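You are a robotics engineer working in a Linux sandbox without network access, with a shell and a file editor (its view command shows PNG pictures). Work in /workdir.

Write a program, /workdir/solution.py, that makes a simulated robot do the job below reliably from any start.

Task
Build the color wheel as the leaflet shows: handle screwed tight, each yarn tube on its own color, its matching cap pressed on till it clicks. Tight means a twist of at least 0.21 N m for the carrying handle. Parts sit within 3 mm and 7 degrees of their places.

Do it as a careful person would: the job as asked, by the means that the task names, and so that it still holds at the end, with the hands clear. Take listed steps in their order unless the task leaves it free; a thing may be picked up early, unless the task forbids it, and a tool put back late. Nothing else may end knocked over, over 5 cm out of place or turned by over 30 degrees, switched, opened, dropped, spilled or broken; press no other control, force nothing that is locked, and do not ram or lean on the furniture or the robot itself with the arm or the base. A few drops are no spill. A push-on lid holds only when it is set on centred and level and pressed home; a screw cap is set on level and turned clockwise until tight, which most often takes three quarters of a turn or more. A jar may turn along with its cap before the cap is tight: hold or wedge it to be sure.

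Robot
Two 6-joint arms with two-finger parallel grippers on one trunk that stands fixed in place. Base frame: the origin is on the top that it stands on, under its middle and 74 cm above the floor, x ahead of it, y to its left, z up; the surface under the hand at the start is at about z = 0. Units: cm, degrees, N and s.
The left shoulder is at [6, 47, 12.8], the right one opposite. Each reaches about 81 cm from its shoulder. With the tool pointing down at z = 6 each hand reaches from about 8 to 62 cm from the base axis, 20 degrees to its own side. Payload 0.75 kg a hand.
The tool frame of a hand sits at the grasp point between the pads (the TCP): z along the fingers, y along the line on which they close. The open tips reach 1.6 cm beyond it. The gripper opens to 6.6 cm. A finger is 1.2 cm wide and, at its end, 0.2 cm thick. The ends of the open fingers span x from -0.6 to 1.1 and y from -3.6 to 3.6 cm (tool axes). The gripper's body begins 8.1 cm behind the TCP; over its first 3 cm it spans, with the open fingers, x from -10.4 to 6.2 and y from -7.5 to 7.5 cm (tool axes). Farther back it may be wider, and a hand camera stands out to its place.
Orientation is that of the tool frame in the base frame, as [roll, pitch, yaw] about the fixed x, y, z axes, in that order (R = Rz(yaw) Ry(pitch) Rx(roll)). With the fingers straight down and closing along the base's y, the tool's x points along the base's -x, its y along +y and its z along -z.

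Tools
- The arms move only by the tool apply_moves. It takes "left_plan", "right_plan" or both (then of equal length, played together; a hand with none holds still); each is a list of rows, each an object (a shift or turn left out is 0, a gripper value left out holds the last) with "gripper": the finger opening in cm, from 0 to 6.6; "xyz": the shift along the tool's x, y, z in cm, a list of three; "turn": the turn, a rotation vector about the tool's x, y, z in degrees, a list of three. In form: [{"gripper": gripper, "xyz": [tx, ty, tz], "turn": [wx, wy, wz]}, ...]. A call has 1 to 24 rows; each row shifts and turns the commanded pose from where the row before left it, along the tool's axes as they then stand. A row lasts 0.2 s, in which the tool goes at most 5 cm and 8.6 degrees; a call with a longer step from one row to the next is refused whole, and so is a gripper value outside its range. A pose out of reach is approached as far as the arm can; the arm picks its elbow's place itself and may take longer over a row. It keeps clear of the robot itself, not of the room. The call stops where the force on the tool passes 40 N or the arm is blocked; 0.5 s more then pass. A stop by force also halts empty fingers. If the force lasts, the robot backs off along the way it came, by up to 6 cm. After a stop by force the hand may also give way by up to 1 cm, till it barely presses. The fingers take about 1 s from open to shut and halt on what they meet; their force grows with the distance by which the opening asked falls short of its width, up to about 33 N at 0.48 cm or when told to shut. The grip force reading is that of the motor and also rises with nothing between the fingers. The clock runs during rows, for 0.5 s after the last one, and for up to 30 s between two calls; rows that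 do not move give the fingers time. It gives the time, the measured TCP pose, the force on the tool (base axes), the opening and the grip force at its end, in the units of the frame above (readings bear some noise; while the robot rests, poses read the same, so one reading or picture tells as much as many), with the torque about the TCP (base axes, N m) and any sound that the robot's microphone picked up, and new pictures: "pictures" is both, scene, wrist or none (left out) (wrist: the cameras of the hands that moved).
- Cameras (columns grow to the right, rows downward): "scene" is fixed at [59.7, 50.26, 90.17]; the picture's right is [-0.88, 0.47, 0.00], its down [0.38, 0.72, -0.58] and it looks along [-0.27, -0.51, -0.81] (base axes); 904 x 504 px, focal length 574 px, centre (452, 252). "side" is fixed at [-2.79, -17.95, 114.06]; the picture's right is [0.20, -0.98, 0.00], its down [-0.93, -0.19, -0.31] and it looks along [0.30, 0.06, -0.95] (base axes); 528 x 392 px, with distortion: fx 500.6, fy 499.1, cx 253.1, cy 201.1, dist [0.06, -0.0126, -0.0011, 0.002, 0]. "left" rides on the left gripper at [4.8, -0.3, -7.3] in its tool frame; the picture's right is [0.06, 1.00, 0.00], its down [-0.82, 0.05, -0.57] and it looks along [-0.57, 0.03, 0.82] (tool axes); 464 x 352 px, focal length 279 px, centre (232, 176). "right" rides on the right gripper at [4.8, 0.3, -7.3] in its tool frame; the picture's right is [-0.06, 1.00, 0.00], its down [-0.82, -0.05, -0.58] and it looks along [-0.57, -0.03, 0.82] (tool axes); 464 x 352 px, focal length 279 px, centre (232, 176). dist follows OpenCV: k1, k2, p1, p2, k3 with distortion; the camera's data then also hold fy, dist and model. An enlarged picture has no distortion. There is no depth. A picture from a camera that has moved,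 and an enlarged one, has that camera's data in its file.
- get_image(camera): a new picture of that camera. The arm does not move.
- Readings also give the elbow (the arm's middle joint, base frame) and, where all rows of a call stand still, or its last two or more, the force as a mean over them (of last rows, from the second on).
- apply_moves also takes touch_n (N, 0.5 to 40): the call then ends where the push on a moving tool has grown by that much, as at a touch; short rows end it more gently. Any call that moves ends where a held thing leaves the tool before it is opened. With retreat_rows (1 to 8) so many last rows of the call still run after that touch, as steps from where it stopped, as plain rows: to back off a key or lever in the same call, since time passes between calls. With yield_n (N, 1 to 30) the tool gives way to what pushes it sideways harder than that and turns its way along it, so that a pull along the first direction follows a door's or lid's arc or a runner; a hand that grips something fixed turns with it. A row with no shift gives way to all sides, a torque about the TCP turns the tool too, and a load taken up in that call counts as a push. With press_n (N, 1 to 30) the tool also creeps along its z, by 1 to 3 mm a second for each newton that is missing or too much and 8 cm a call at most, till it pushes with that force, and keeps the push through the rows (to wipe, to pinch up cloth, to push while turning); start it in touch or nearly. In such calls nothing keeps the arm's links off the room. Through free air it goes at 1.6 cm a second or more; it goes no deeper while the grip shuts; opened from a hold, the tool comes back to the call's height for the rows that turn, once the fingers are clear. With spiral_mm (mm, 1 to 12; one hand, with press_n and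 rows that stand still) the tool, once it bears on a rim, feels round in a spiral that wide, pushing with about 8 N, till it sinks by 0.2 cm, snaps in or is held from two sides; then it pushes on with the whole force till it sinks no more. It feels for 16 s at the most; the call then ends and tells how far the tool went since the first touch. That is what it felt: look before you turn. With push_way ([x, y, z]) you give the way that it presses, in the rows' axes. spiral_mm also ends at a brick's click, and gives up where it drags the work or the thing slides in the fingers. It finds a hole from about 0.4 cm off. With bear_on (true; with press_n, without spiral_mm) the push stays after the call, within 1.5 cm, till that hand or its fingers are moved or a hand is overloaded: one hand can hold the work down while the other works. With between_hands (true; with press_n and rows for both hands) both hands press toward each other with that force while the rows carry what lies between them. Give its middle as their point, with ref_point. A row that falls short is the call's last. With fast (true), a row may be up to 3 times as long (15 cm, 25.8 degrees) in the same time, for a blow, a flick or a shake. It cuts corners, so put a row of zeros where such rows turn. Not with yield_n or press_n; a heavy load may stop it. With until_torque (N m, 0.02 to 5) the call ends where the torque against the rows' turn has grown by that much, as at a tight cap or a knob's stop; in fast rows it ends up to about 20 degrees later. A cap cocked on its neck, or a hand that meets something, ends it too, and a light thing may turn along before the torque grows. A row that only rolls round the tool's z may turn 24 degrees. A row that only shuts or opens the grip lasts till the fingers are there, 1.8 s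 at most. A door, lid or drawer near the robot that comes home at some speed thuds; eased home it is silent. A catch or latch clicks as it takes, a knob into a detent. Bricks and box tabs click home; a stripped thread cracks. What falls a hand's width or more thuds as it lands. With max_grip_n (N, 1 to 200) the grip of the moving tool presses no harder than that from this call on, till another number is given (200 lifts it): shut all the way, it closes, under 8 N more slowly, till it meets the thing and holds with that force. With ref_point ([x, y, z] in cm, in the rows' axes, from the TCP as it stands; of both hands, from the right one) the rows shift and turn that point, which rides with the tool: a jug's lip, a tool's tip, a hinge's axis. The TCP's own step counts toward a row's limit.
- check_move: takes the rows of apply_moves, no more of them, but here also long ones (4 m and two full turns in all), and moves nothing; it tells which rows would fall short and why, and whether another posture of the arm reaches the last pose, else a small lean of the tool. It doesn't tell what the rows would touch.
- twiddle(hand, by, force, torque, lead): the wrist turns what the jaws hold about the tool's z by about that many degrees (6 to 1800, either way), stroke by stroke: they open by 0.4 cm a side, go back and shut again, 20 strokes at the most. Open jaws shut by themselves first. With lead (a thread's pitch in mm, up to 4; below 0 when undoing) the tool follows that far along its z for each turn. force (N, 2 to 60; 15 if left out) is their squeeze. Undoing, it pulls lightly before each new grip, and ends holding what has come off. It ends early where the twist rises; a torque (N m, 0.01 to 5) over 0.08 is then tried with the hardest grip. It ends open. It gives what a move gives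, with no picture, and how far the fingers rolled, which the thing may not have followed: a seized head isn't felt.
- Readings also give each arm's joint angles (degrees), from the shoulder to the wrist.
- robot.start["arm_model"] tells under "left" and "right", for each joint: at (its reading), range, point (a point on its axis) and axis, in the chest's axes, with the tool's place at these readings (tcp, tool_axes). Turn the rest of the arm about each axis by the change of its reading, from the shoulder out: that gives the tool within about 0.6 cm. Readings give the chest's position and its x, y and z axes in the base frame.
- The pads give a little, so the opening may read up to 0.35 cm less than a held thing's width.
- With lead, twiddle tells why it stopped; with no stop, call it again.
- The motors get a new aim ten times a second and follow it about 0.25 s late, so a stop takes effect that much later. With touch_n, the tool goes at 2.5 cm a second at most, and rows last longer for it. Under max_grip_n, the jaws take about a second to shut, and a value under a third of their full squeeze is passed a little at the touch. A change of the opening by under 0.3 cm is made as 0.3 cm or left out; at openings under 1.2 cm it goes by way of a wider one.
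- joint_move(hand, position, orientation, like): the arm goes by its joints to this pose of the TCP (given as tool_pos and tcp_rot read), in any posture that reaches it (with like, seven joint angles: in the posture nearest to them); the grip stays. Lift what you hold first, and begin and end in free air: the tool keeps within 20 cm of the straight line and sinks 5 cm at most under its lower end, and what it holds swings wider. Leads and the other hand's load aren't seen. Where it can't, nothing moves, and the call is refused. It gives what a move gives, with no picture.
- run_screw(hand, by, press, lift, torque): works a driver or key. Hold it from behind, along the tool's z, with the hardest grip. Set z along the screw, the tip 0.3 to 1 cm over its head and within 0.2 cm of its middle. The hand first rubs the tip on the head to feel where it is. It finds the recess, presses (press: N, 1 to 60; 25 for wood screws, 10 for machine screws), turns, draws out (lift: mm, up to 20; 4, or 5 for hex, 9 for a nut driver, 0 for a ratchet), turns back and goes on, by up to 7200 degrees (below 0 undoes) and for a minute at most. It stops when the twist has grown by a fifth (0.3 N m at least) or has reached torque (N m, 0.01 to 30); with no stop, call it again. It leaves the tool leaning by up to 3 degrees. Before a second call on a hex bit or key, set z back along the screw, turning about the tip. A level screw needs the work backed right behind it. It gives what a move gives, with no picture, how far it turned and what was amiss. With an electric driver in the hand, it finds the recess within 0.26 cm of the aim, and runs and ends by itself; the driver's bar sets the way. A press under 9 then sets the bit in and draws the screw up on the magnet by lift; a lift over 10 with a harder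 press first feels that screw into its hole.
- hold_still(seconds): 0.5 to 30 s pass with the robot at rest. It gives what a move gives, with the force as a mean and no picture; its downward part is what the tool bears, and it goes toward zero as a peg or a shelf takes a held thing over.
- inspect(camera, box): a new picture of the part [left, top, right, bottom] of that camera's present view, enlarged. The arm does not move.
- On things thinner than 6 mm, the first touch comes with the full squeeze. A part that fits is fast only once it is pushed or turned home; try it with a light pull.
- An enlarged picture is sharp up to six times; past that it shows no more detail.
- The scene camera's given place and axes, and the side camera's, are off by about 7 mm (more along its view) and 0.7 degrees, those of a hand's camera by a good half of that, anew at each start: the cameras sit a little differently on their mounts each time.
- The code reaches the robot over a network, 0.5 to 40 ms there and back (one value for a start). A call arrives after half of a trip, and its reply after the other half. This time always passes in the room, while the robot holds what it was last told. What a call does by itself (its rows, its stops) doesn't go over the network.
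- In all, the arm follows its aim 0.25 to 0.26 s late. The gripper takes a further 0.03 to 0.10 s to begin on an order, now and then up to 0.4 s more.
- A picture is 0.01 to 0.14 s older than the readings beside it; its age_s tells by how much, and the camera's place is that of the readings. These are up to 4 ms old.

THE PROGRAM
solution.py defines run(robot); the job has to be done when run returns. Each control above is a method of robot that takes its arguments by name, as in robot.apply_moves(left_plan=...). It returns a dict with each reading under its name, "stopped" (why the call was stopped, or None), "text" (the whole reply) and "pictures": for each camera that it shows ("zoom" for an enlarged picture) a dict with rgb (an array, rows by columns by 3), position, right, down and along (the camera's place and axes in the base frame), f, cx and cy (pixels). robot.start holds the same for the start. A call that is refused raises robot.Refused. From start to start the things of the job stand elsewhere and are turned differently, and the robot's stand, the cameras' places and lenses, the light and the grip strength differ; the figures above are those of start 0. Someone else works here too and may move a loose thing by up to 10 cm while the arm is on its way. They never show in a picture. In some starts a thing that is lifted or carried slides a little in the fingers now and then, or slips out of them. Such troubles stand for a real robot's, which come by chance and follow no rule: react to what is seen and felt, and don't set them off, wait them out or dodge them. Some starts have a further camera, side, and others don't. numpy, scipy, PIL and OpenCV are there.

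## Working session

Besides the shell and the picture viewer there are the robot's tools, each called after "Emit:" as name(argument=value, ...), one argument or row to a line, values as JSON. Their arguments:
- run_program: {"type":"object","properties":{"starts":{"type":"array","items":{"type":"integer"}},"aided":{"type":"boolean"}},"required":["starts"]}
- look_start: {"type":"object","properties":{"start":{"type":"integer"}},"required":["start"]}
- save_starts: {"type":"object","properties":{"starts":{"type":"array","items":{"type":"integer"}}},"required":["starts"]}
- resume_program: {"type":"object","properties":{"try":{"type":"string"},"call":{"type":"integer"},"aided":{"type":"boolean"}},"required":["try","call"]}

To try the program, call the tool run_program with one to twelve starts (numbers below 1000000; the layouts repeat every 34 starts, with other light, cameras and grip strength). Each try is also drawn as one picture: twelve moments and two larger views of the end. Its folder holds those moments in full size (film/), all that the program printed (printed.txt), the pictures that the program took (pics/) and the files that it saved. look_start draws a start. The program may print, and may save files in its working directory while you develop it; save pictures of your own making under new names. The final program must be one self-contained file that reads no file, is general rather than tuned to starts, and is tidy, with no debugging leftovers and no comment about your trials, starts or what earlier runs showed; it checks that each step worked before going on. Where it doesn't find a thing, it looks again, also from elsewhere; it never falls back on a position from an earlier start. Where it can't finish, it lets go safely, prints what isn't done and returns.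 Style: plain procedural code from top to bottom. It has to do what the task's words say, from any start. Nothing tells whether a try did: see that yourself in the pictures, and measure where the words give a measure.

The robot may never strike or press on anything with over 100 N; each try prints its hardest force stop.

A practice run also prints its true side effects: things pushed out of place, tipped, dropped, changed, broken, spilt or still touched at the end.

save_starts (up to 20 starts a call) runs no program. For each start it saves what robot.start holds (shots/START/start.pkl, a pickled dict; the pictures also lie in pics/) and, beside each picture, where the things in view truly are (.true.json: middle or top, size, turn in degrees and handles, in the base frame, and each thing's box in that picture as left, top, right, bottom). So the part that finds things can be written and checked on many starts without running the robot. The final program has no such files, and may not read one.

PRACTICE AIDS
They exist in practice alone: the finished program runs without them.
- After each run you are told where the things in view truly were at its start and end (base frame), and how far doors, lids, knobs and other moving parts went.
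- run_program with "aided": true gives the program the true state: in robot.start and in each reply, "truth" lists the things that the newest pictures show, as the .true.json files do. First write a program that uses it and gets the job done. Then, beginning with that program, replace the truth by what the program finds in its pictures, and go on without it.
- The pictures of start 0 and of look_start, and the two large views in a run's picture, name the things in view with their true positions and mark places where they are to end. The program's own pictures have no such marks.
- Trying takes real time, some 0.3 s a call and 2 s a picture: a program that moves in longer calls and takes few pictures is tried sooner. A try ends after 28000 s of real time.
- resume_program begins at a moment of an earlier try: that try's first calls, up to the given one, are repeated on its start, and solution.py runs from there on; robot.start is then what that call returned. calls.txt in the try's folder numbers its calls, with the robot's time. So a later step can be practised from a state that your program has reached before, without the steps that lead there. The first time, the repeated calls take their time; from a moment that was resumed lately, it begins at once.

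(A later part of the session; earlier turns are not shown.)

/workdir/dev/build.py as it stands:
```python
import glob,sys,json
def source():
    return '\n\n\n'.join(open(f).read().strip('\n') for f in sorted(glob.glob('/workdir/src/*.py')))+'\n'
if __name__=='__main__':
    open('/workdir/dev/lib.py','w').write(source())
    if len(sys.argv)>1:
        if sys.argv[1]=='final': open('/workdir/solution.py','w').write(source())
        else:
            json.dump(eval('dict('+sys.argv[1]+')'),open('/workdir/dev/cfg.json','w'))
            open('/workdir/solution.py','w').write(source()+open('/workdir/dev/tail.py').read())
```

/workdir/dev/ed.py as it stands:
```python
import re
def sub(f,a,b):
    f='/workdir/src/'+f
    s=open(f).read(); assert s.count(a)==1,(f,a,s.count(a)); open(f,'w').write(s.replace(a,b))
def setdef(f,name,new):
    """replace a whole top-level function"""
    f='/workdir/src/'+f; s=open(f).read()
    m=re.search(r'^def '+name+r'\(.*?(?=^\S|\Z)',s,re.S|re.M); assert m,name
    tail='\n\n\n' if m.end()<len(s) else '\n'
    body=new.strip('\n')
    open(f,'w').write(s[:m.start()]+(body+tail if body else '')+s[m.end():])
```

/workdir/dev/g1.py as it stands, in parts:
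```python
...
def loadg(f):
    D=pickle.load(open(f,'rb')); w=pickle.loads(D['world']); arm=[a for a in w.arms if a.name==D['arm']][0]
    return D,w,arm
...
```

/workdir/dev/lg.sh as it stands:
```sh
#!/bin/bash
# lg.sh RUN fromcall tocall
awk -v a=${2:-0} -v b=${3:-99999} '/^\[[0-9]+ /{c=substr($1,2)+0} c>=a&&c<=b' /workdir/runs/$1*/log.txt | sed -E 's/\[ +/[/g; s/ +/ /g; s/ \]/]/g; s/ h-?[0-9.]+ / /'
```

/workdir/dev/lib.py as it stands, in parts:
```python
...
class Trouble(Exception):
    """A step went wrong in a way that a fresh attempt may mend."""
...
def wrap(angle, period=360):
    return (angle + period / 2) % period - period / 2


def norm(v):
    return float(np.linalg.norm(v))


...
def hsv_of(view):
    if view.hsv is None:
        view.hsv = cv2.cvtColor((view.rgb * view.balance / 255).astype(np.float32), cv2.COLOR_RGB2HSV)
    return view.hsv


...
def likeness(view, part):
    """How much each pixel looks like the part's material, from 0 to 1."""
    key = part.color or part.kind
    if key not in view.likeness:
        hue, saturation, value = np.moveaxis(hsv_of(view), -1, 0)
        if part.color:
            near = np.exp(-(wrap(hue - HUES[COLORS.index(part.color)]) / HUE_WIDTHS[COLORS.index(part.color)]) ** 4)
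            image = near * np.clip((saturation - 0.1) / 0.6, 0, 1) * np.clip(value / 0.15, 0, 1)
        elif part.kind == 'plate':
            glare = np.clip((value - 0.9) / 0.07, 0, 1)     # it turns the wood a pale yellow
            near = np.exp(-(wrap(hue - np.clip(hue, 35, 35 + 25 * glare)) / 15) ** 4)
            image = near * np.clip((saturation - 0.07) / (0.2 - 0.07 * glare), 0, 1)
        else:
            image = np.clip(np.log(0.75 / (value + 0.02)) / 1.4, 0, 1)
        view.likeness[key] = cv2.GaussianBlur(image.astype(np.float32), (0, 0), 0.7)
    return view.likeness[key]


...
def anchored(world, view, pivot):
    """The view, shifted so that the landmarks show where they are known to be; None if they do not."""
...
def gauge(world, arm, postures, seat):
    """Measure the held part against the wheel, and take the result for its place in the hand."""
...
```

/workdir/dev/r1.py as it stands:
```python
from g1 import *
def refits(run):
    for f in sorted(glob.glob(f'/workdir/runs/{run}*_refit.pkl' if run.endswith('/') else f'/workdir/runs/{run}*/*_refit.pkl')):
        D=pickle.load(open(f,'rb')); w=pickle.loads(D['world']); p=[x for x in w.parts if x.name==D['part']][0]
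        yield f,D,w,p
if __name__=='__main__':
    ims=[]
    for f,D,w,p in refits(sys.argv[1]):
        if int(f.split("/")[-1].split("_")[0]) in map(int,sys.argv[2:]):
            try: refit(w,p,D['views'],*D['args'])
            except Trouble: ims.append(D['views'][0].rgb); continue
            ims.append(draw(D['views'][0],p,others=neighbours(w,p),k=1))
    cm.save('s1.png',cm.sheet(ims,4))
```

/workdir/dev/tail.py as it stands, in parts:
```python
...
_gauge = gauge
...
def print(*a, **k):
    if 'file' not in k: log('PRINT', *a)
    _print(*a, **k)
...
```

View /workdir/view/s1.png

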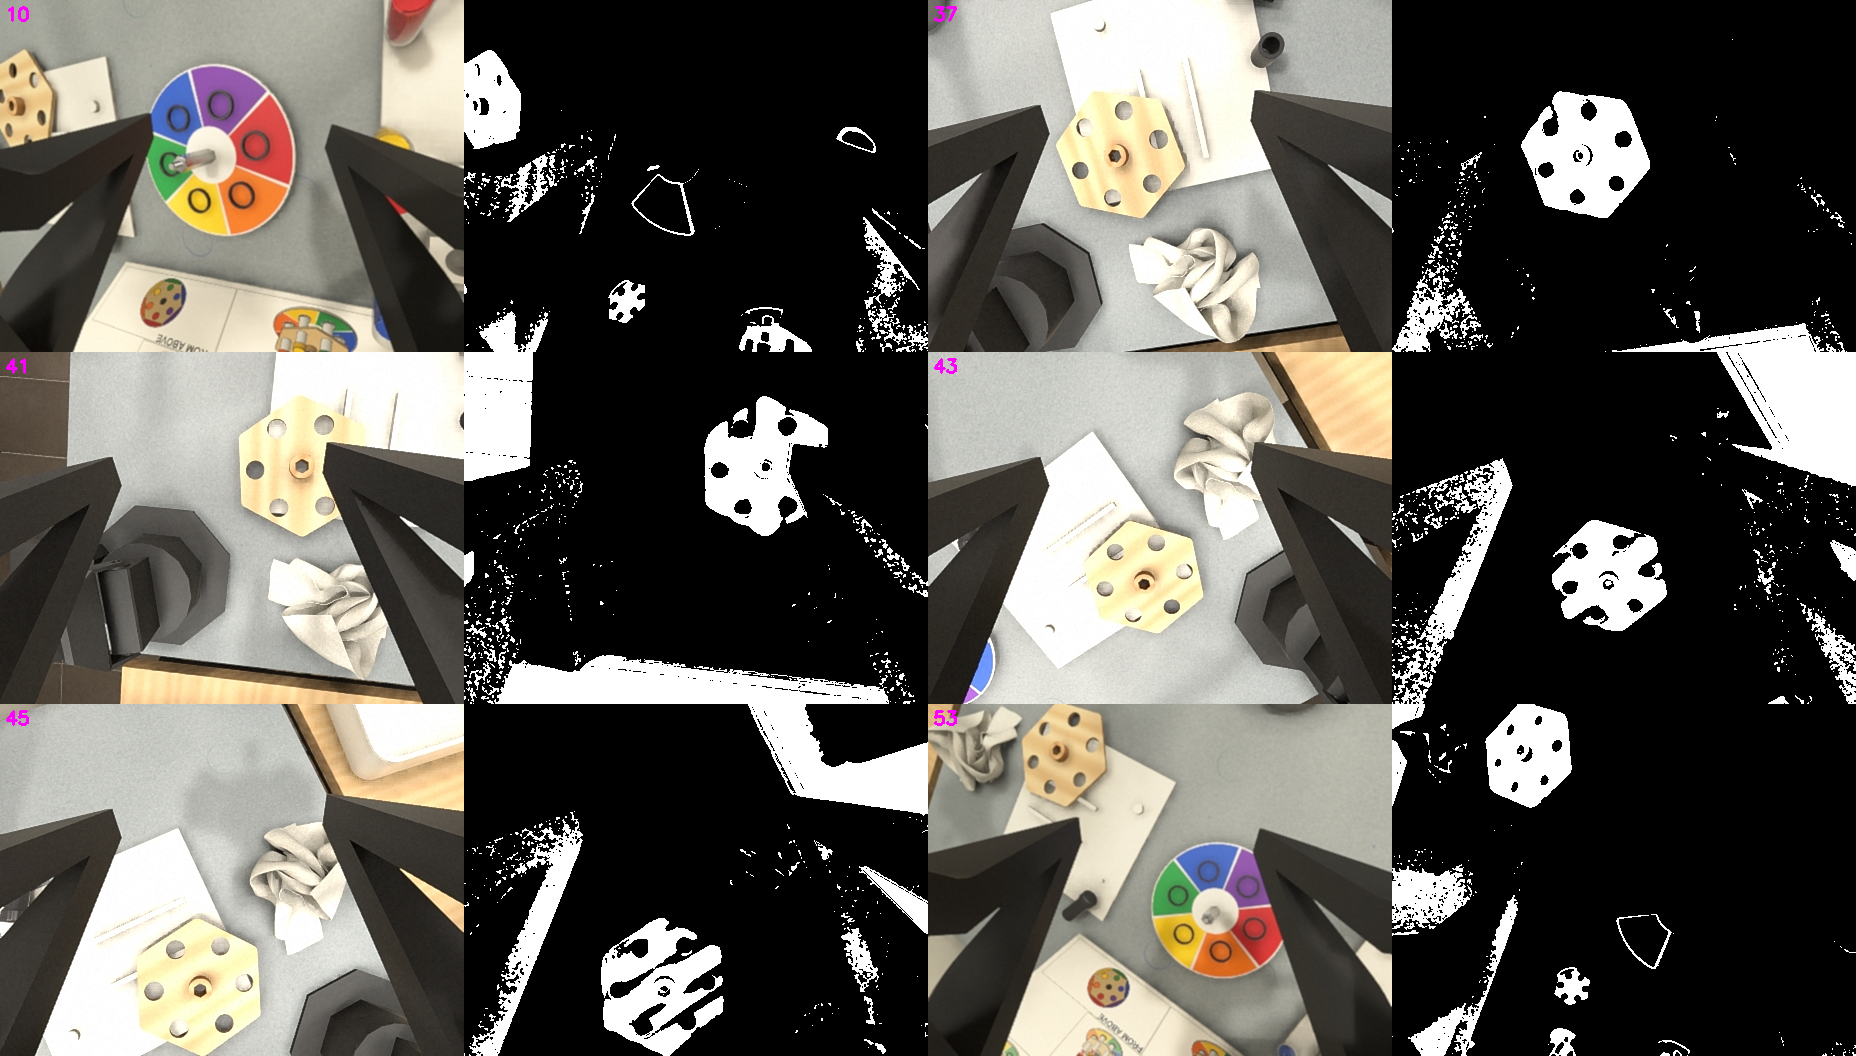

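```bash
cd /workdir/dev; sed -n 130,205p ../src/50_parts.py; cat ../src/80_gauge.py; cat rr.py
```

```text
def find_edges(view, part, reach, others):
    """Edges of a part within reach cm of its pose: its own points, their pixels, normals and how many were sought."""
    eye = (view.place - part.p) @ part.axes
    pieces = plate_edges(eye) if part.kind == 'plate' else [
        piece for shape in VISIBLE[part.kind] for piece in cylinder_edges(*shape, eye)]
    local, tangents, outward, outline = (np.concatenate(x) for x in zip(*pieces))
    points = part.p + local @ part.axes.T
    pixels, normals = image_normals(view, points, tangents @ part.axes.T, outward @ part.axes.T)
    keep = in_picture(view, pixels, 4) & (sample(open_area(view), pixels, True, 0) > 0)
    if part.kind == 'plate':
        keep &= ~sight_blocked(eye, local, 1.7, -0.3, 0.9) | (local[:, 2] > 0)
    else:
        keep &= ~hidden_by(part, view.place, points, -0.03, VISIBLE)
    for other in others:
        keep &= ~hidden_by(other, view.place, points, 0.1)
    if part.kind == 'tube':     # at a grazing angle the wall mirrors and hides the yarn
        keep &= (np.abs(unit(eye - local)[:, 2]) < 0.88) | (local[:, 2] * np.sign(eye[2]) > 3.3)
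    if part.kind == 'handle':   # a cone joins its shaft and knob
        keep &= np.abs(local[:, 2] - 1.65) > 0.35
    exact = reach < 0.12 and part.kind != 'tube'
    keep &= outline | (exact and part.kind in ('cap', 'plate'))
    if keep.sum() < 3:
        return np.zeros((0, 3)), np.zeros((0, 2)), np.zeros((0, 2)), 0
    local, pixels, normals = local[keep], pixels[keep], normals[keep]
    reach = max(2, round(reach * view.f / norm(eye)))
    if exact:
        found, rise = strongest_change(view, pixels, normals, reach)
        good = rise > 0.025
    else:
        found, rise = strongest_rise(-likeness(view, part), pixels, normals, reach)
        good = rise > 0.04
    good &= sample(open_area(view), found, True, 0) > 0
    return local[good], found[good], normals[good], len(local)


def softened(misses, reach):
    """Misses weighted so that the far ones count for little."""
    return 0.5 * np.sign(misses) * np.sqrt(np.log1p((4 * misses / reach) ** 2))


def fit_pose(part, views, others=(), reaches=(0.8, 0.4, 0.2, 0.1, 0.06), belief=None):
    """Move a part's pose onto its edges in the views; gives the share of them that agree with it.

    belief(p, axes) gives the weighted misses of what else is known about the pose."""
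    share = 0.0
    for reach in reaches:
        edges = [find_edges(view, part, reach, others) for view in views]
        if sum(len(e[0]) for e in edges) < 15:
            return 0.0
        scales = [norm(view.place - part.p) / view.f for view in views]

        def pose(x):
            return part.p + x[:3], turn_matrix(x[3:] * 10) @ part.axes

        def misses(x):
            p, axes = pose(x)
            return np.concatenate([((project(view, p + local @ axes.T) - found) * normals).sum(1) * scale
                                   for view, scale, (local, found, normals, _) in zip(views, scales, edges)])

        def residuals(x):
            return np.concatenate([softened(misses(x), reach), x / 1.5, belief(*pose(x)) if belief else []])

        x = least_squares(residuals, np.zeros(6), max_nfev=10).x
        share = (np.abs(misses(x)) < 0.05 + max(scales)).sum() / sum(e[3] for e in edges)
        part.p, part.axes = pose(x)
    return share


def presence(part, views, others):
    """The share of a part's outline along which its color does end, roughly where its pose says."""
    hits, sought = 0, 0
    for view in views:
        local, found, _, count = find_edges(view, part, 0.3, others)
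        misses = np.linalg.norm(project(view, part.p + local @ part.axes.T) - found, axis=1)


# ---------------------------------------------------------------- gauging over the wheel
#
# Each view is first tied to the wheel's pattern and the plate. What is then measured in it holds
# for the wheel, whatever is left of the arms' errors.

def landmarks(world, view, reach, others):
    """Known points of the wheel and of the fitted plate and handle, with their pixels and normals in a view."""
    pixels = max(2, round(reach * view.f / norm(view.place - at_height(world.wheel, 0))))
    local, found, normals = sector_edges(view, world.wheel, pixels)
    points = on_wheel(world.wheel, local)
    keep = sample(open_area(view), found, True, 0) > 0 if len(found) else np.zeros(0, bool)
    for other in others:
        keep &= ~hidden_by(other, view.place, points, 0.3)
    marks = [(points[keep], found[keep], normals[keep])]
    for part in (world.plate, world.handle):
        if part.done:
            local, found, normals, _ = find_edges(view, part, reach, [other for other in others if other is not part])
            marks.append((part.p + local @ part.axes.T, found, normals))
    return [np.concatenate(x) for x in zip(*marks)]


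def carried_view(view, before, after):
    """The view as it would be had it moved along with a frame from one pose to another."""
    turn = after[1] @ before[1].T
    return Record(**{**vars(view), 'place': after[0] + turn @ (view.place - before[0]), 'axes': turn @ view.axes,
                     'tool': (after[0] + turn @ (view.tool[0] - before[0]), turn @ view.tool[1])})


def anchored(world, view, pivot):
    """The view, shifted so that the landmarks show where they are known to be; None if they do not."""
    others = [part for part in world.parts if part.p is not None and norm((part.p - world.wheel)[:2]) < 16]

    def shifted(x):
        return carried_view(view, (pivot, np.eye(3)), (pivot + x[:3], turn_matrix(x[3:])))

    def misses(x):
        return ((project(shifted(x), points) - found) * normals).sum(1) * scale

    def residuals(x):
        return np.concatenate([softened(misses(x), reach), x / [0.4, 0.4, 0.2, 0.6, 0.6, 1]])

    x, scale = np.zeros(6), norm(view.place - pivot) / view.f
    for prepare in (open_area, smoothed, color_labels):
        prepare(view)
    for reach in (0.8, 0.4, 0.2, 0.1, 0.06):
        points, found, normals = landmarks(world, shifted(x), reach, others)
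        if len(points) < 22:
            return None
        x = least_squares(residuals, x, max_nfev=10).x
    return shifted(x) if np.mean(np.abs(misses(x)) < 0.02 + scale) > 0.6 else None


def mask_fingers(view, arm, sides=(-1, 1)):
    for side in sides:
        corners = (FINGER_OUTLINE + [0, arm.width / 2 - 0.1, 0]) * [1.15, side, 1]
        cover(open_area(view), view, arm.p + corners @ arm.axes.T)


def field_of(part, seat):
    """The middle and the half height of what a view of a part's seat has to show."""
    return (at_height(seat, 7.5), 8.5) if part.color else (at_height(seat, 5), 11)


def watch_postures(world, stance):
    """Two postures from which the other arm sees the part over its seat, from different sides."""
    arm, part = stance.arm, stance.hold.part
    target = stance.p + (ENTRY[part.kind] + BODY[part.kind][0][1] + 1) * UP
    marks = target + np.vstack([circle(1.5, z, np.arange(0, 360, 60))[0] for z in (0, 2)])
    standing = [other for other in obstacles(world, [part]) if other.done and other.kind != 'plate']
    hand, radii = balls_at(arm, [stance.q], HAND_BALLS)
    postures, sides = [], []

    def cost(place):
        hidden = np.any([marks[:, 0] > np.inf] + [hidden_by(other, place, marks, -0.1) for other in standing], 0).mean()
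        beside = np.linalg.norm(np.cross(hand[0] - target, unit(place - target)), axis=1) - radii
        side = unit(at_height(place - target, 0))
        along_pads = abs(side @ stance.tool[:, 0])
        if part.kind == 'cap':
            angle = 8 * min(along_pads - 0.6, 0) ** 2 + 3 * (side @ sides[0] if sides else along_pads - 0.7) ** 2
        else:
            angle = 3 * (side @ sides[0] if sides else along_pads) ** 2
        return 4 * hidden + max(0, 2 - beside.min()) + angle + norm(place - target) / 30

    for _ in range(2):
        q = best_view(world, arm.other, field_of(part, stance.p)[0], (24, 30), (52, 64), cost, [stance.q, stance.above])
        if q is None:
            raise Trouble(f'the {arm.other.name} hand finds no place to watch from')
        postures.append(q)
        sides.append(unit(at_height(hand_camera(arm.other.name, arm.other.error, q)[0] - target, 0)))
    return postures


def watch(world, arm, postures, field):
    """Views by the other arm's camera, tied to the landmarks; each notes where the watched hand was."""
    views = []
    for q in sorted(postures, key=lambda q: norm(q - arm.other.q)):
        if norm(q - arm.other.q) > 3:
            travel(world, arm.other, q, OPEN, make_way=False)
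        view = closeup(arm.other, *field)
        view.watched = arm.p, arm.axes
        mask_fingers(view, arm)
        views.append(anchored(world, view, field[0]))
    if not any(views):
        world.wheel_lost = True
        raise Trouble('the wheel base is not where it was')
    return list(filter(None, views))


def gauge(world, arm, postures, seat):
    """Measure the held part against the wheel, and take the result for its place in the hand."""
    part = arm.held.part
    views = watch(world, arm, postures, field_of(part, seat))
    views = [carried_view(view, view.watched, (arm.p, arm.axes)) for view in views]
    for view in views if part.color else ():    # a colored part shows well against the far finger
        view.free = None
        mask_fingers(view, arm, [np.sign((view.place - arm.p) @ arm.axes[:, 1])])
    own = anchored(world, look(arm), at_height(seat, 6)) if part.kind != 'plate' else None
    if own and part.kind == 'cap':
        views.append(own)

    def belief(p, axes):
        centred = [(p - own.tool[0]) @ own.tool[1][:, 1] / 0.12] if own else []
        return *centred, axes[:, 2] @ arm.axes[:, 1] / 0.015

    pose = swung_fit(arm, views, neighbours(world, part), (1.2, 0.6, 0.3, 0.15, 0.1, 0.06), belief, 0.37)
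    if pose is None:
        arm.held.spoilt = part.kind != 'plate'
        raise Trouble(f'the {part.name} does not sit in the hand as it should')
    correct_hold(arm, pose)


def measure(world, part, views):
    """Fit a part that should stand on its seat; whether the views show it there or nearly there."""
    trial = new_part(part.kind, part.color, *seat_of(world, part))
    others = neighbours(world, part)
    share = fit_pose(trial, views, others, (0.6, 0.3, 0.15, 0.1, 0.06), near_pose(trial, 0.4, 3))
    if share < 0.4 or presence(trial, views, others) < 0.25:
        return False
    part.p, part.axes, part.oriented = trial.p, trial.axes, True
    return True


def views_round_wheel(world, count):
    """Slanting views of the wheel from different sides, tied to the landmarks."""
    middle, places, views = at_height(world.wheel, 7), [], []

    def cost(place):
        return sum(4 * math.exp(-norm(place - earlier) / 14) for earlier in places)

    arms = free_arms(world)
    for arm in (arms[k * len(arms) // count] for k in range(count)):
        q = best_view(world, arm, middle, (26, 32), (40, 52), cost)
        if q is not None:
            travel(world, arm, q, OPEN)
            view = closeup(arm, middle, 12)
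            places.append(view.place)
            views.append(anchored(world, view, middle))
    if not any(views):
        world.wheel_lost = True
        raise Trouble('the wheel base is not where it was')
    return list(filter(None, views))
from r1 import *
from d1 import tname
import lib
_p=lib.presence; S=[0]
def pr(*a): S[0]=_p(*a); return S[0]
lib.presence=pr
for run in sorted(glob.glob('/workdir/runs/'+sys.argv[1])):
    run=run[14:]; R=[]
    for f,D,w,p in refits(run+'/'):
        t=D['truth'].get(tname(p))
        if t is None: continue
        p.false_leads=[]; p.mendings=0; e0=p.p-t['centre']
        try: refit(w,p,D['views'],*D['args'])
        except Trouble: R.append((f[-14:-10],p.name,None,e0,0,S[0])); continue
        tilt=angle_between(p.axes[:,2],UP); tt=t['tilt']
        R.append((f[-14:-10],p.name,p.p-t['centre'],e0,min(abs(tilt-tt),abs(180-tilt-tt)),S[0]))
    if not R: continue
    m=np.median([r[2] for r in R if r[2] is not None],0); o=[]
    for n,name,e,e0,dt,h in R:
        if e is None: o.append(f'{n} {name} LOST e0={norm(e0-m):.1f} pr{h:.2f}')
        elif norm(e-m)>1.0 or dt>10 or h<0.62: o.append(f'{n} {name} e{norm(e-m):.1f} e0={norm(e0-m):.1f} dt{dt:.0f} pr{h:.2f}')
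    print(run,len(R),*o,sep=' | ',flush=True)
```

```bash
cd /workdir/dev; python - <<'EOF'
from ed import *
sub('50_parts.py',"""            glare = np.clip((value - 0.9) / 0.07, 0, 1)     # it turns the wood a pale yellow
            near = np.exp(-(wrap(hue - np.clip(hue, 35, 35 + 25 * glare)) / 15) ** 4)
""","""            glare = np.clip((value - 0.9) / 0.07, 0, 1) * (saturation < 0.42)       # it turns the wood a pale yellow
            near = np.exp(-(wrap(hue - np.clip(hue, 35, 35 + 30 * glare)) / 15) ** 4)
""")
EOF
cp lib.py lib_prev.py; python build.py; cat g1.py; cat r1.py
```

```text
from vis import *
import sys,glob
def loadg(f):
    D=pickle.load(open(f,'rb')); w=pickle.loads(D['world']); arm=[a for a in w.arms if a.name==D['arm']][0]
    return D,w,arm
def show(f,k=1.0):
    D,w,arm=loadg(f); part=arm.held.part; ims=[]
    t=new_part(part.kind,part.color,*D['result'])
    for v in D['views']:
        a=anchored(w,v,at_height(D['seat'],7.5))
        im=draw(a or v,t,others=neighbours(w,part),k=k)
        others=[p for p in w.parts if p.p is not None and norm((p.p-w.wheel)[:2])<16]
        for u in landmarks(w,a or v,0.06,others)[1]*k: cv2.circle(im,(int(u[0]),int(u[1])),1,(255,255,0),-1)
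        ims.append(im)
    return ims
if __name__=='__main__':
    fs=[glob.glob(f'/workdir/runs/{sys.argv[1]}*/{int(n):04d}_gauge.pkl')[0] for n in sys.argv[2:]]
    ims=sum((show(f) for f in fs),[])
    cm.save('s1.png',cm.sheet(ims,3))
from g1 import *
def refits(run):
    for f in sorted(glob.glob(f'/workdir/runs/{run}*_refit.pkl' if run.endswith('/') else f'/workdir/runs/{run}*/*_refit.pkl')):
        D=pickle.load(open(f,'rb')); w=pickle.loads(D['world']); p=[x for x in w.parts if x.name==D['part']][0]
        yield f,D,w,p
if __name__=='__main__':
    ims=[]
    for f,D,w,p in refits(sys.argv[1]):
        if int(f.split("/")[-1].split("_")[0]) in map(int,sys.argv[2:]):
            try: refit(w,p,D['views'],*D['args'])
            except Trouble: ims.append(D['views'][0].rgb); continue
            ims.append(draw(D['views'][0],p,others=neighbours(w,p),k=1))
    cm.save('s1.png',cm.sheet(ims,4))
```

```bash
cd /workdir/dev; cat > t67.py <<'EOF'
# gauge regression: rerun gauge on dumps, compare with the stored result
from g1 import *
import lib
def regauge(f):
    D,w,arm=loadg(f); part=arm.held.part
    V=list(D['views'])
    if not V: return None
    own=[v for v in V if v.hand==arm.name]; oth=[v for v in V if v.hand!=arm.name]
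    def watch(w_,a,posts,field):
        r=[anchored(w,v,field[0]) for v in oth]
        if not any(r): raise Trouble('no anchor')
        return list(filter(None,r))
    lib.watch=watch; lib.look=lambda a: own[0]
    sh=[0]; F=fit_pose
    def fp(*a,**k): sh[0]=F(*a,**k); return sh[0]
    lib.fit_pose=fp
    try: lib.gauge(w,arm,None,D['seat'])
    except Trouble as t: return part,str(t),sh[0]
    finally: lib.fit_pose=F
    return part,(part.p-D['result'][0]),sh[0]
if __name__=='__main__':
  for run in sorted(glob.glob('/workdir/runs/'+sys.argv[1])):
    o=[]
    for f in sorted(glob.glob(run+'/*_gauge.pkl'))[:int(sys.argv[2])]:
        r=regauge(f)
        if r: o.append(f'{r[0].name[:6]} '+(r[1] if isinstance(r[1],str) else f'{norm(r[1]):.2f}')+f'/{r[2]:.2f}')
    print(run[14:],*o,sep=' | ',flush=True)
EOF
timeout 500 python t67.py '049*' 7
```

```text
049_start374 | spacer 0.18/0.88 | spacer 0.07/0.85 | plate 0.13/0.83 | plate 0.08/0.82 | handle 0.14/0.84 | handle 0.07/0.81 | red tu 0.09/0.96
049_start375 | spacer 0.10/0.81 | spacer 0.06/0.74 | plate 0.20/0.64 | plate 0.07/0.77 | handle 0.07/0.64 | handle 0.05/0.25 | red tu 0.13/0.92
049_start376 | spacer 0.15/0.90 | spacer 0.06/0.91 | plate 0.21/0.81 | plate 0.13/0.79 | handle 0.17/0.87 | handle 0.09/0.83 | red tu 0.08/0.86
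049_start377 | spacer no anchor/0.00 | spacer 0.11/0.73 | spacer 0.03/0.86 | plate 0.18/0.85 | plate 0.06/0.87 | handle 0.10/0.79 | handle 0.18/0.87
049_start378 | spacer 0.07/0.91 | spacer 0.08/0.86 | plate 0.07/0.79 | plate 0.06/0.80 | handle 0.09/0.25 | handle 0.11/0.26 | red tu 0.06/0.96
049_start382 | spacer 0.15/0.76 | spacer 0.05/0.81 | plate 0.18/0.81 | plate 0.06/0.82 | handle 0.07/0.90 | handle 0.13/0.88 | red tu 0.16/0.96
049_start383 | spacer 0.17/0.77 | spacer 0.04/0.81 | plate 0.16/0.19 | plate 0.03/0.14 | handle 0.05/0.69 | handle 0.07/0.20 | red tu 0.13/0.97
049_start390 | spacer 0.18/0.85 | spacer 0.06/0.86 | plate 0.14/0.77 | plate 0.09/0.80 | handle 0.12/0.86 | handle 0.34/0.84 | red tu 0.13/0.96
049_start404 | spacer 0.12/0.83 | spacer 0.19/0.89 | plate 0.09/0.85 | plate 0.07/0.86 | handle 0.13/0.84 | handle 0.09/0.78 | red tu 0.07/0.92
049_start407 | spacer 0.13/0.82 | spacer 0.14/0.77 | plate 0.14/0.77 | plate 0.11/0.66 | handle 0.17/0.89 | handle 0.08/0.81 | red tu 0.16/1.00
```

```bash
cd /workdir/dev; cat > t68.py <<'EOF'
from t67 import *
new=lib.likeness
def old(view,part):
    if part.kind!='plate': return new(view,part)
    if 'plate' not in view.likeness:
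        hue,s,v=np.moveaxis(hsv_of(view),-1,0)
        view.likeness['plate']=cv2.GaussianBlur((np.exp(-(wrap(hue-35)/15)**4)*np.clip((s-0.07)/0.2,0,1)).astype(np.float32),(0,0),0.7)
    return view.likeness['plate']
for run in sorted(glob.glob('/workdir/runs/'+sys.argv[1])):
    o=[]
    for f in sorted(glob.glob(run+'/*_gauge.pkl'))[2:9]:
        lib.likeness=old; a=regauge(f); lib.likeness=new; b=regauge(f)
        if a is None: continue
        if isinstance(a[1],str) or isinstance(b[1],str): o.append(f'{a[0].name} {a[1]} {b[1]}')
        elif norm(a[1]-b[1])>0.02: o.append(f'{a[0].name} {norm(a[1]-b[1]):.2f} {a[2]:.2f}>{b[2]:.2f}')
    print(run[14:],*o,sep=' | ',flush=True)
EOF
(timeout 500 python t68.py '049*' > /tmp/a.txt &  timeout 500 python t68.py '047*' > /tmp/b.txt; wait); cat /tmp/a.txt /tmp/b.txt
```

```text
049_start374 | orange tube 0.02 0.95>0.93
049_start375 | plate 0.06 0.71>0.64
049_start376
049_start377
049_start378 | handle 0.03 0.27>0.25
049_start382
049_start383 | handle 0.04 0.67>0.69
049_start390
049_start404
049_start407
047_start340 | handle 0.02 0.12>0.16
047_start341
047_start342 | plate 0.02 0.75>0.75
047_start343
047_start344 | handle 0.04 0.71>0.72
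047_start348
047_start349
047_start356 | plate 0.03 0.17>0.15
047_start370
047_start373
```

```bash
cd /workdir/dev; for s in 377 382 390 404 374; do echo == $s; grep -h -E "PRINT|STOP|wheel " ../runs/049_start$s/log.txt | cut -c1-150; done
```

```text
== 377
[60 69s] wheel [ 19.79 -16.22 -18.42]
[94 130s] PRINT spacer: something green has come in the way
[130 176s] PRINT spacer: the wheel base is not where it was
[274 402s] STOP stopped in row 16 (right hand): the torque grew by the amount asked; the commanded pose is now the measured one
[593 760s] PRINT green tube: the green tube is not where it was
[936 1194s] PRINT The color wheel is built.
== 382
[59 67s] wheel [34.6   7.23 70.41]
[61 82s] PRINT handle: the handle is not where it was
[240 341s] STOP stopped in row 3 (left hand): the torque grew by the amount asked; the commanded pose is now the measured one
[545 673s] PRINT red cap: the red cap is not home yet
[561 693s] PRINT red cap: the red cap has turned in the fingers
[653 831s] PRINT orange cap: the orange cap is not home yet
[835 1050s] PRINT The color wheel is built.
== 390
[59 66s] wheel [ 27.13 -10.24  70.15]
[240 380s] STOP stopped in row 24 (right hand): the torque grew by the amount asked; the commanded pose is now the measured one
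[616 806s] PRINT red cap: the red cap does not sit in the hand as it should
[782 1041s] PRINT purple cap: the purple cap does not sit in the hand as it should
[957 1271s] PRINT The color wheel is built.
== 404
[61 68s] wheel [ 32.56 -14.39  85.78]
[67 97s] PRINT handle: the handle is not where it was
[77 106s] PRINT handle: the handle is not where it was
[304 412s] STOP stopped in row 8 (right hand): the torque grew by the amount asked; the commanded pose is now the measured one
[881 1106s] PRINT blue cap: the blue cap is not where it was
[975 1227s] PRINT The color wheel is built.
== 374
[59 67s] wheel [ 25.79 -11.22  82.91]
[71 98s] PRINT handle: the handle has turned in the fingers
[247 356s] STOP stopped in row 10 (right hand): the torque grew by the amount asked; the commanded pose is now the measured one
[869 1095s] PRINT The color wheel is built.
```

```bash
cd /workdir/dev; bash lg.sh 049_start377 85 175 | cut -c1-190; echo; echo ==382; bash lg.sh 049_start382 515 680 | cut -c1-190
```

```text
[86 120s] refit spacer [29.24 -30.07 1.53] up[-3.47 57.19 0.86] T[30.0, -29.9, 1.5] t90 sh0.88 d[0.03 0.03 0.23]
[88 122s] refit spacer [29.29 -30.19 1.82] up[-3.12 57.16 -2.46] T[30.0, -29.9, 1.5] t90 sh0.80 d[0.05 -0.11 0.29]
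[91 125s] grip right 0 -> 2.84
[94 130s] inhand spacer [39.85 -28.58 4.93] up[-0.57 3.2 57.21] T[40.7, -28.1, 5.0] t3 sh0.85 d[-0.26 -0.08 0.43] 2.6
[94 130s] PRINT spacer: something green has come in the way
[104 141s] detect 0.5s 
 green tube [6.22 -7.17 1.62] up[-9.94 49.6 26.91] T[24.6, 27.9, 5.6] t0 
 green cap [40.05 1.48 1.37] up[0. 0. 57.3] T[40.5, 1.8, 1.6] t0
[104 141s] PLAN 0.6s spacer 
 take held 
 put right c0.4 lean57 p[42. -30. 2.1] w5.4 q[48. 38. 90. -45. 92. 138.]
[106 143s] inhand spacer [41.98 -30.25 5.27] up[-0.11 0.11 57.3] T[42.9, -29.7, 5.4] t0 sh0.89 d[0.01 0. 0.03] 0.2
[113 149s] lowered [0.16 0.09 0.69] F [-3.3 -1.6 7.4] spacer [42.18 -29.9 1.99]
[114 150s] grip right 5.4 -> 5.41
[115 151s] PLAN 0.2s spacer 
 take right c0.0 lean-0 p[42.18 -29.9 1.99] w5.4 q[26. 17. 105. -0. 58. 20.] 
 seat right c0.0 lean-0 p[19.79 -16.22 3.1] w5.4 q[66. 6. 118. 0. 56. 51.]
[117 155s] refit spacer [42.25 -29.83 2.08] up[0.04 -0. 57.3] T[43.1, -29.4, 2.1] t0 sh0.94 d[0.06 0.08 0.09]
[119 157s] refit spacer [42.25 -29.86 1.95] up[-0.04 0.06 57.3] T[43.1, -29.4, 2.1] t0 sh0.92 d[0.01 -0.03 -0.13]
[122 160s] grip right 0 -> 2.87
[128 170s] anchor left None
[130 176s] anchor left None
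[130 176s] PRINT spacer: the wheel base is not where it was
[142 191s] PLAN 0.2s spacer 
 take held 
 seat right c0.3 lean-0 p[12.16 -10.38 3.1] w5.4 q[81. 12. 110. -0. 58. -99.]
[150 206s] gauge 0.5s spacer [11.88 -10.94 11.77] up[0.59 0.58 57.29] T[12.6, -10.8, 11.8] t1 sh0.71 n2 miss[-0.31 -0.58] d[-0.23 -0.22 -0.07]
[156 209s] gauge 0.4s spacer [12.01 -10.48 11.54] up[-0.6 0.72 57.29] T[12.8, -10.3, 11.6] t1 sh0.75 n2 miss[-0.13 -0.13] d[-0.14 -0.07 -0.02]
[158 212s] lined up [-0.01 0.06 5.56] calls 2
[174 223s] lowered [-0.04 -0.02 0.05] F [-0.5 0. 6.1] spacer [12.12 -10.41 3.05]
[175 224s] grip right 5.4 -> 5.38

==382
[521 650s] gauge 0.7s red cap [36.53 12.77 13.28] up[-1. -2.91 57.22] T[36.2, 13.4, 13.3] t4 sh0.70 n3 miss[-0.17 -0.26] d[-0.18 -0.18 0.13]
[527 655s] gauge 0.6s red cap [36.76 13.18 12.] up[-0.69 0.56 57.29] T[36.4, 13.8, 12.0] t3 sh0.70 n3 miss[0.06 0.11] d[-0.01 0.05 -0.09]
[529 658s] lined up [0.01 -0.04 0.82] calls 2
[533 661s] lowered [0.07 -0.2 0.53] F [1.5 -2.8 8.2] red cap [36.79 12.86 10.43]
[540 668s] pressed True [-3.5 2.2 22.3] moved [-0.05 0.15 -0.24] calls 7
[541 669s] grip left 5.5 -> 5.54
[545 673s] MEASURED True red cap [36.73 12.95 10.63] up[0.77 -10.2 56.38] T[36.4, 13.5, 10.7] t21 sh0.51/0.82 n2 [0.02 -0.12 0.63]
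[545 673s] PRINT red cap: the red cap is not home yet
[545 673s] PLAN 0.8s red cap 
 take left c0.0 lean-0 p[36.73 12.95 10.63] w5.5 q[-51. 28. 72. 6. 89. 35.] 
 seat left c0.8 lean-0 p[36.71 13.07 10.] w5.5 q[-48. 22. 82. 0. 76. 27.]
[548 679s] refit red cap [36.65 13.45 11.12] up[-0.01 0. 57.3] T[36.4, 13.5, 10.7] t21 sh0.90 d[-0.08 0.5 0.49]
[550 681s] refit red cap [36.66 13.55 10.93] up[-0.01 -0.01 57.3] T[36.4, 13.5, 10.7] t21 sh0.74 d[0. 0.1 -0.19]
[553 684s] grip left 0 -> 3.01
[561 693s] PRINT red cap: the red cap has turned in the fingers
[563 696s] PLAN 23.6s red cap 
 take held 
 put left c0.2 lean19 p[16. 0. 1.32] w5.5 q[-78. 32. 82. 2. 69. 8.]
[566 726s] inhand red cap [15.92 0.18 4.01] up[0.9 -21.83 52.97] T[15.7, 0.4, 4.2] t25 sh0.72 d[0.31 0.08 0.26] 1.1
[575 733s] lowered [0.01 0.03 0.43] F [-0.2 1.5 7.9] red cap [16.02 0.03 0.95]
[576 734s] grip left 5.5 -> 5.5
[577 735s] PLAN 0.6s red cap 
 take left c2.3 lean-0 p[16.05 0.44 0.43] w5.5 q[-78. 32. 85. 0. 63. -78.] 
 seat left c0.9 lean-0 p[36.71 13.07 10.] w5.5 q[-48. 22. 82. 0. 76. 27.]
[579 740s] refit red cap [15.88 0.4 0.62] up[-0.08 0.02 57.3] T[15.6, 0.5, 0.8] t0 sh0.95 d[-0.17 -0.04 0.19]
[581 742s] refit red cap [15.91 0.43 0.51] up[-0.05 0.04 57.3] T[15.6, 0.5, 0.8] t0 sh0.93 d[0.03 0.03 -0.11]
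[584 745s] grip left 0 -> 2.99
[592 758s] gauge 1.1s red cap [36.49 12.57 12.98] up[0.8 -1.76 57.27] T[36.2, 13.2, 13.0] t1 sh0.82 n3 miss[-0.24 -0.48] d[-0.01 -0.39 0.07]
[598 764s] gauge 0.7s red cap [36.72 13.13 12.33] up[-0.45 -0.05 57.3] T[36.4, 13.7, 12.4] t1 sh0.82 n3 miss[0.01 0.06] d[-0.04 -0. -0.03]
[600 766s] lined up [0. -0.03 0.79] calls 2
[604 769s] lowered [0.05 -0.11 0.18] F [-0.1 -1.1 7.1] red cap [36.77 12.95 10.09]
[605 770s] heard: snap
[605 770s] pressed False [0.7 -3. 8.8] moved [-0.03 0.02 -0.16] calls 1
[606 771s] grip left 5.5 -> 5.5
[610 777s] MEASURED True red cap [36.59 13.29 9.86] up[0.46 -1.42 57.28] T[36.3, 13.7, 10.0] t0 sh0.81/0.97 n2 [-0.13 0.22 -0.14]
[610 777s] PLAN 0.4s orange cap 
 take left c0.4 lean-0 p[37.02 52.38 1.76] w5.5 q[10. 5. 125. 0. 50. -80.] 
 seat left c0.1 lean-0 p[40.72 8.34 10.] w5.5 q[-48. 35. 60. 0. 85. -18.]
[612 782s] refit orange cap [36.93 52.33 1.39] up[-0.01 -0.05 57.3] T[36.3, 52.5, 1.6] t0 sh0.92 d[-0.08 -0.04 -0.37]
[612 782s] evidence 1.0
[614 783s] refit orange cap [36.92 52.39 1.28] up[-0. -0.04 57.3] T[36.3, 52.5, 1.6] t0 sh0.92 d[-0.02 0.06 -0.12]
[617 787s] grip left 0 -> 2.99
[626 803s] gauge 1.0s orange cap [40.53 8.16 13.31] up[0.99 -1.09 57.28] T[40.4, 8.9, 13.4] t0 sh0.76 n3 miss[-0.21 -0.16] d[-0.26 -0.33 0.26]
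[632 809s] gauge 0.9s orange cap [40.66 8.43 12.23] up[0.51 0.3 57.3] T[40.6, 9.2, 12.3] t2 sh0.63 n3 miss[-0.07 0.09] d[-0.08 0.01 0.02]
[638 815s] lined up [-0.01 0.04 0.59] calls 6
[641 817s] lowered [0.13 -0.1 0.53] F [4.5 -5.2 8.7] orange cap [40.86 8.24 10.43]
[648 825s] pressed True [-0.4 1.3 22.2] moved [-0.06 -0. -0.26] calls 7
[649 826s] grip left 5.5 -> 5.54
[653 831s] MEASURED True orange cap [40.8 8.32 10.69] up[6.98 -7.03 56.44] T[40.7, 9.1, 10.7] t13 sh0.75/0.95 n2 [0.08 -0.02 0.69]
[653 831s] PRINT orange cap: the orange cap is not home yet
[662 841s] heard: snap
[662 841s] pressed True [-1.4 0.7 25.1] moved [-0.16 -0.02 -1.32] calls 6
[663 842s] grip left 0.0 -> 0.0
[668 846s] MEASURED True orange cap [40.78 8.36 9.96] up[-0.7 -0.71 57.29] T[40.6, 9.2, 10.0] t0 sh0.82/0.96 n2 [0.05 0.02 -0.04]
[668 846s] PLAN 0.5s yellow cap 
 take left c2.1 lean-0 p[28.1 32.51 1.27] w5.5 q[-33. -3. 136. 0. 47. -3.] 
 seat left c0.9 lean-0 p[38.63 2.5 10.] w5.5 q[-54. 44. 44. 0. 92. 6.]
[670 850s] refit yellow cap [28.11 32.54 1.24] up[-0.04 0.04 57.3] T[27.6, 32.7, 1.6] t0 sh0.96 d[0. 0.03 -0.03]
[670 850s] evidence 1.06
[672 852s] refit yellow cap [28.12 32.5 1.21] up[-0.02 -0.01 57.3] T[27.6, 32.7, 1.6] t0 sh0.96 d[0.02 -0.04 -0.03]
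[675 855s] grip left 0 -> 3.01
```

```bash
cd /workdir/dev; echo ==390; bash lg.sh 049_start390 590 670 | cut -c1-190; echo ...; bash lg.sh 049_start390 760 790 | cut -c1-190; echo ==404;  bash lg.sh 049_start404 60 100 | cut -c1-190
```

```text
==390
[595 777s] lowered [-0. -0.04 0.17] F [-0.5 1.8 3.4] green tube [25.02 -16.1 5.82]
[596 778s] grip right 4.9 -> 4.87
[600 782s] MEASURED True green tube [25.08 -16.11 5.74] up[1.21 0.23 57.29] T[24.6, -16.1, 5.8] t0 sh1.00/0.98 n2 [0.06 -0.05 -0.01]
[600 782s] PLAN 0.6s red cap 
 take left c0.5 lean-20 p[43.46 34.36 1.41] w5.5 q[-15. 17. 108. -8. 53. 81.] 
 seat left c1.9 lean-20 p[29.27 -4.41 10.] w5.5 q[-64. 29. 72. -4. 59. -168.]
[603 788s] refit red cap [43.45 34.21 1.1] up[0.5 25.19 51.46] T[42.8, 34.5, 1.4] t28 sh0.95 d[-0.01 -0.15 -0.3]
[603 788s] evidence 0.55
[605 790s] refit red cap [43.45 34.18 1.08] up[1.27 24.88 51.6] T[42.8, 34.5, 1.4] t28 sh0.95 d[-0. -0.02 -0.02]
[608 793s] grip left 0 -> 2.94
[616 806s] PRINT red cap: the red cap does not sit in the hand as it should
[618 808s] PLAN 4.0s red cap 
 take held 
 put left c1.0 lean-20 p[12. 6. 0.8] w5.5 q[-83. 34. 83. 2. 83. 6.]
[621 820s] inhand red cap [12.24 5.98 3.78] up[-0.3 1.4 57.28] T[11.8, 6.1, 4.1] t1 sh0.82 d[0.08 0.09 0.1] 1.0
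[629 827s] lowered [0.02 -0.31 0.51] F [-0.5 -1. 10.4] red cap [12.02 5.68 0.5]
[630 828s] grip left 5.5 -> 5.53
[631 830s] PLAN 0.9s red cap 
 take right c1.9 lean-0 p[12.02 5.68 0.49] w5.5 q[84. 42. 67. 0. 71. -6.] 
 seat right c0.3 lean-0 p[29.27 -4.41 10.] w5.5 q[61. 27. 74. 0. 79. 31.]
[634 839s] refit red cap [12.14 5.94 0.61] up[-0.02 -0.02 57.3] T[11.7, 5.8, 0.8] t0 sh0.92 d[0.11 0.26 0.12]
[634 839s] evidence 1.04
[636 841s] refit red cap [12.15 5.99 0.59] up[-0.02 -0.1 57.3] T[11.7, 5.8, 0.8] t0 sh0.93 d[0.02 0.05 -0.02]
[639 844s] grip right 0 -> 2.94
[647 856s] gauge 1.6s red cap [29.69 -4.65 13.25] up[-0.62 0.01 57.3] T[28.7, -4.5, 13.3] t0 sh0.30 n3 miss[0.43 -0.24] d[0.36 -0.07 0.23]
[653 862s] gauge 1.0s red cap [29.23 -4.52 12.08] up[0.37 0.45 57.3] T[28.2, -4.2, 12.2] t1 sh0.63 n3 miss[-0.04 -0.11] d[0.13 -0.2 -0.16]
[663 873s] lined up [0.05 0.01 0.56] calls 10
[666 875s] lowered [0.07 0.01 0.07] F [1.2 2. 5.2] red cap [29.34 -4.39 9.97]
[668 877s] heard: snap
[668 877s] pressed False [-0.6 2.4 11.6] moved [-0.04 -0.04 -0.11] calls 2
[669 878s] grip right 5.5 -> 5.53
...
[761 1008s] heard: snap
[761 1008s] pressed False [1.6 1.9 12.6] moved [-0.05 0.01 -0.14] calls 3
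[762 1010s] grip right 5.5 -> 5.46
[766 1016s] MEASURED True yellow cap [31.29 -14.76 10.05] up[1.19 1.87 57.26] T[30.7, -14.5, 10.0] t0 sh0.81/0.97 n2 [0.16 0.23 0.05]
[766 1016s] PLAN 0.9s purple cap 
 take left c1.2 lean-0 p[43.73 6.79 1.48] w5.5 q[-47. 46. 56. 0. 77. 28.] 
 seat left c0.6 lean-0 p[23.16 -5.48 10.] w5.5 q[-72. 44. 44. 0. 92. -57.]
[768 1022s] refit purple cap [43.73 6.79 1.39] up[-0.05 0.02 57.3] T[43.3, 7.1, 1.6] t0 sh0.70 d[-0. -0. -0.09]
[768 1022s] evidence 1.06
[770 1023s] refit purple cap [43.73 6.77 1.32] up[-0.03 0.03 57.3] T[43.3, 7.1, 1.6] t0 sh0.63 d[0. -0.02 -0.07]
[773 1026s] grip left 0 -> 2.94
[782 1041s] PRINT purple cap: the purple cap does not sit in the hand as it should
[784 1044s] PLAN 3.9s purple cap 
 take held 
 put left c1.0 lean-0 p[14. 4. 0.8] w5.5 q[-79. 25. 96. -0. 59. -4.]
[787 1053s] inhand purple cap [14.16 3.56 3.98] up[-0.24 0.53 57.3] T[13.8, 3.7, 4.2] t0 sh0.90 d[-0.03 0.1 0.06] 0.4
==404
[61 68s] detect 16.7s 
 spacer [21.63 -33.09 3.04] up[0. 0. 57.3] T[21.0, -33.2, 2.9] t0 
 plate [28.46 -48.45 3.08] up[-6.09 -1.1 56.96] T[27.7, -48.5, 2.4] t5 
 handle [50.16 -37.14 1.37] up[-20.06 53.51 -4.16] T[49.3, -37.7, 1.5] t87 
 red tube [41.48 28.6 5.62] up[0. 0. 57.3] T[40.9, 28.1, 5.6] t0 
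 orange tube [52.87 19.66 1.51] up[-57.27 -1.49 0.86] T[52.5, 19.3, 1.2] t90 
 yellow tube [24.65 -3.81 1.32] up[-23.39 -52.3 1.01] T[24.2, -4.0, 1.3] t90 
 purple tube [33.82 20.8 5.5] up[0. 0. 57.3] T[33.1, 20.9, 5.6] t0 
 blue tube [33.52 16.34 5.93] up[0. 0. 57.3] T[32.8, 16.2, 5.6] t0 
 green tube [13.8 24.43 1.04] up[57.24 0.79 2.58] T[13.0, 24.5, 1.2] t90 
 red cap [23.69 7.71 1.86] up[0. 0. 57.3] T[23.3, 7.5, 1.6] t0 
 orange cap [26.98 28.4 1.66] up[0. 0. 57.3] T[26.4, 28.2, 1.6] t0 
 yellow cap [43.22 2.97 1.7] up[0. 0. 57.3] T[42.7, 2.5, 1.6] t0 
 purple cap [34.72 27.52 1.77] up[0. 0. 57.3] T[34.1, 27.3, 1.6] t0 
 blue cap [48.5 25.34 1.45] up[21.29 0.16 53.2] T[47.8, 25.0, 1.3] t20 
 green cap [22.39 15.15 2.07] up[0. 0. 57.3] T[21.7, 15.0, 1.6] t0
[61 68s] wheel [32.56 -14.39 85.78]
[63 89s] refit handle [50.11 -37.36 1.24] up[-21.47 53.1 -1.6] T[49.3, -37.7, 1.5] t87 sh0.93 d[-0.05 -0.22 -0.13]
[63 89s] evidence 1.71
[65 91s] refit handle [50.12 -37.35 1.29] up[-19.78 53.78 0.34] T[49.3, -37.7, 1.5] t87 sh0.73 d[0.02 0.01 0.06]
[65 91s] evidence 2.91
[65 91s] PLAN 2.1s handle 
 take right c3.4 lean-110 p[50.12 -37.35 1.29] w4.4 q[1. 32. 86. 20. 70. 62.] 
 put right c0.1 lean-110 p[10. -16. 1.3] w5.6 q[66. 11. 121. 22. 58. 53.]
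[67 97s] PRINT handle: the handle is not where it was
[75 104s] detect 0.1s 
 handle [48.71 -37.51 1.74] up[5.05 -56.94 -4.01] T[49.3, -37.7, 1.5] t87
[77 106s] PRINT handle: the handle is not where it was
[85 115s] detect 0.3s 
 handle [50.07 -37.41 1.64] up[-22.37 52.53 4.91] T[49.3, -37.7, 1.5] t87
[87 117s] refit handle [50.09 -37.36 1.61] up[-21.31 53.07 3.61] T[49.3, -37.7, 1.5] t87 sh0.71 d[0.02 0.05 -0.03]
[87 117s] evidence 0.96
[89 119s] refit handle [50.09 -37.32 1.32] up[-20.97 53.24 2.91] T[49.3, -37.7, 1.5] t87 sh0.74 d[0. 0.03 -0.29]
[89 119s] evidence 3.35
[89 119s] PLAN 2.3s handle 
 take right c3.8 lean-110 p[50.09 -37.32 1.32] w4.4 q[-0. 33. 85. 22. 72. 60.] 
 put right c0.1 lean-110 p[10. -8. 1.3] w5.6 q[77. 31. 87. 11. 79. 28.]
[91 125s] refit handle [50.63 -37.9 1.32] up[-22.55 52.58 3.19] T[49.3, -37.7, 1.5] t87 sh0.57 d[0.54 -0.58 0.]
[93 126s] refit handle [50.4 -37.78 1.68] up[-23.76 52.12 1.66] T[49.3, -37.7, 1.5] t87 sh0.65 d[-0.23 0.12 0.36]
[96 129s] grip right 0 -> 2.5
[99 135s] inhand handle [9.65 -7.98 4.53] up[-40.24 -40.8 0.21] T[8.7, -8.5, 4.2] t88 sh0.00 d[0. 0. 0.] 0.0
```

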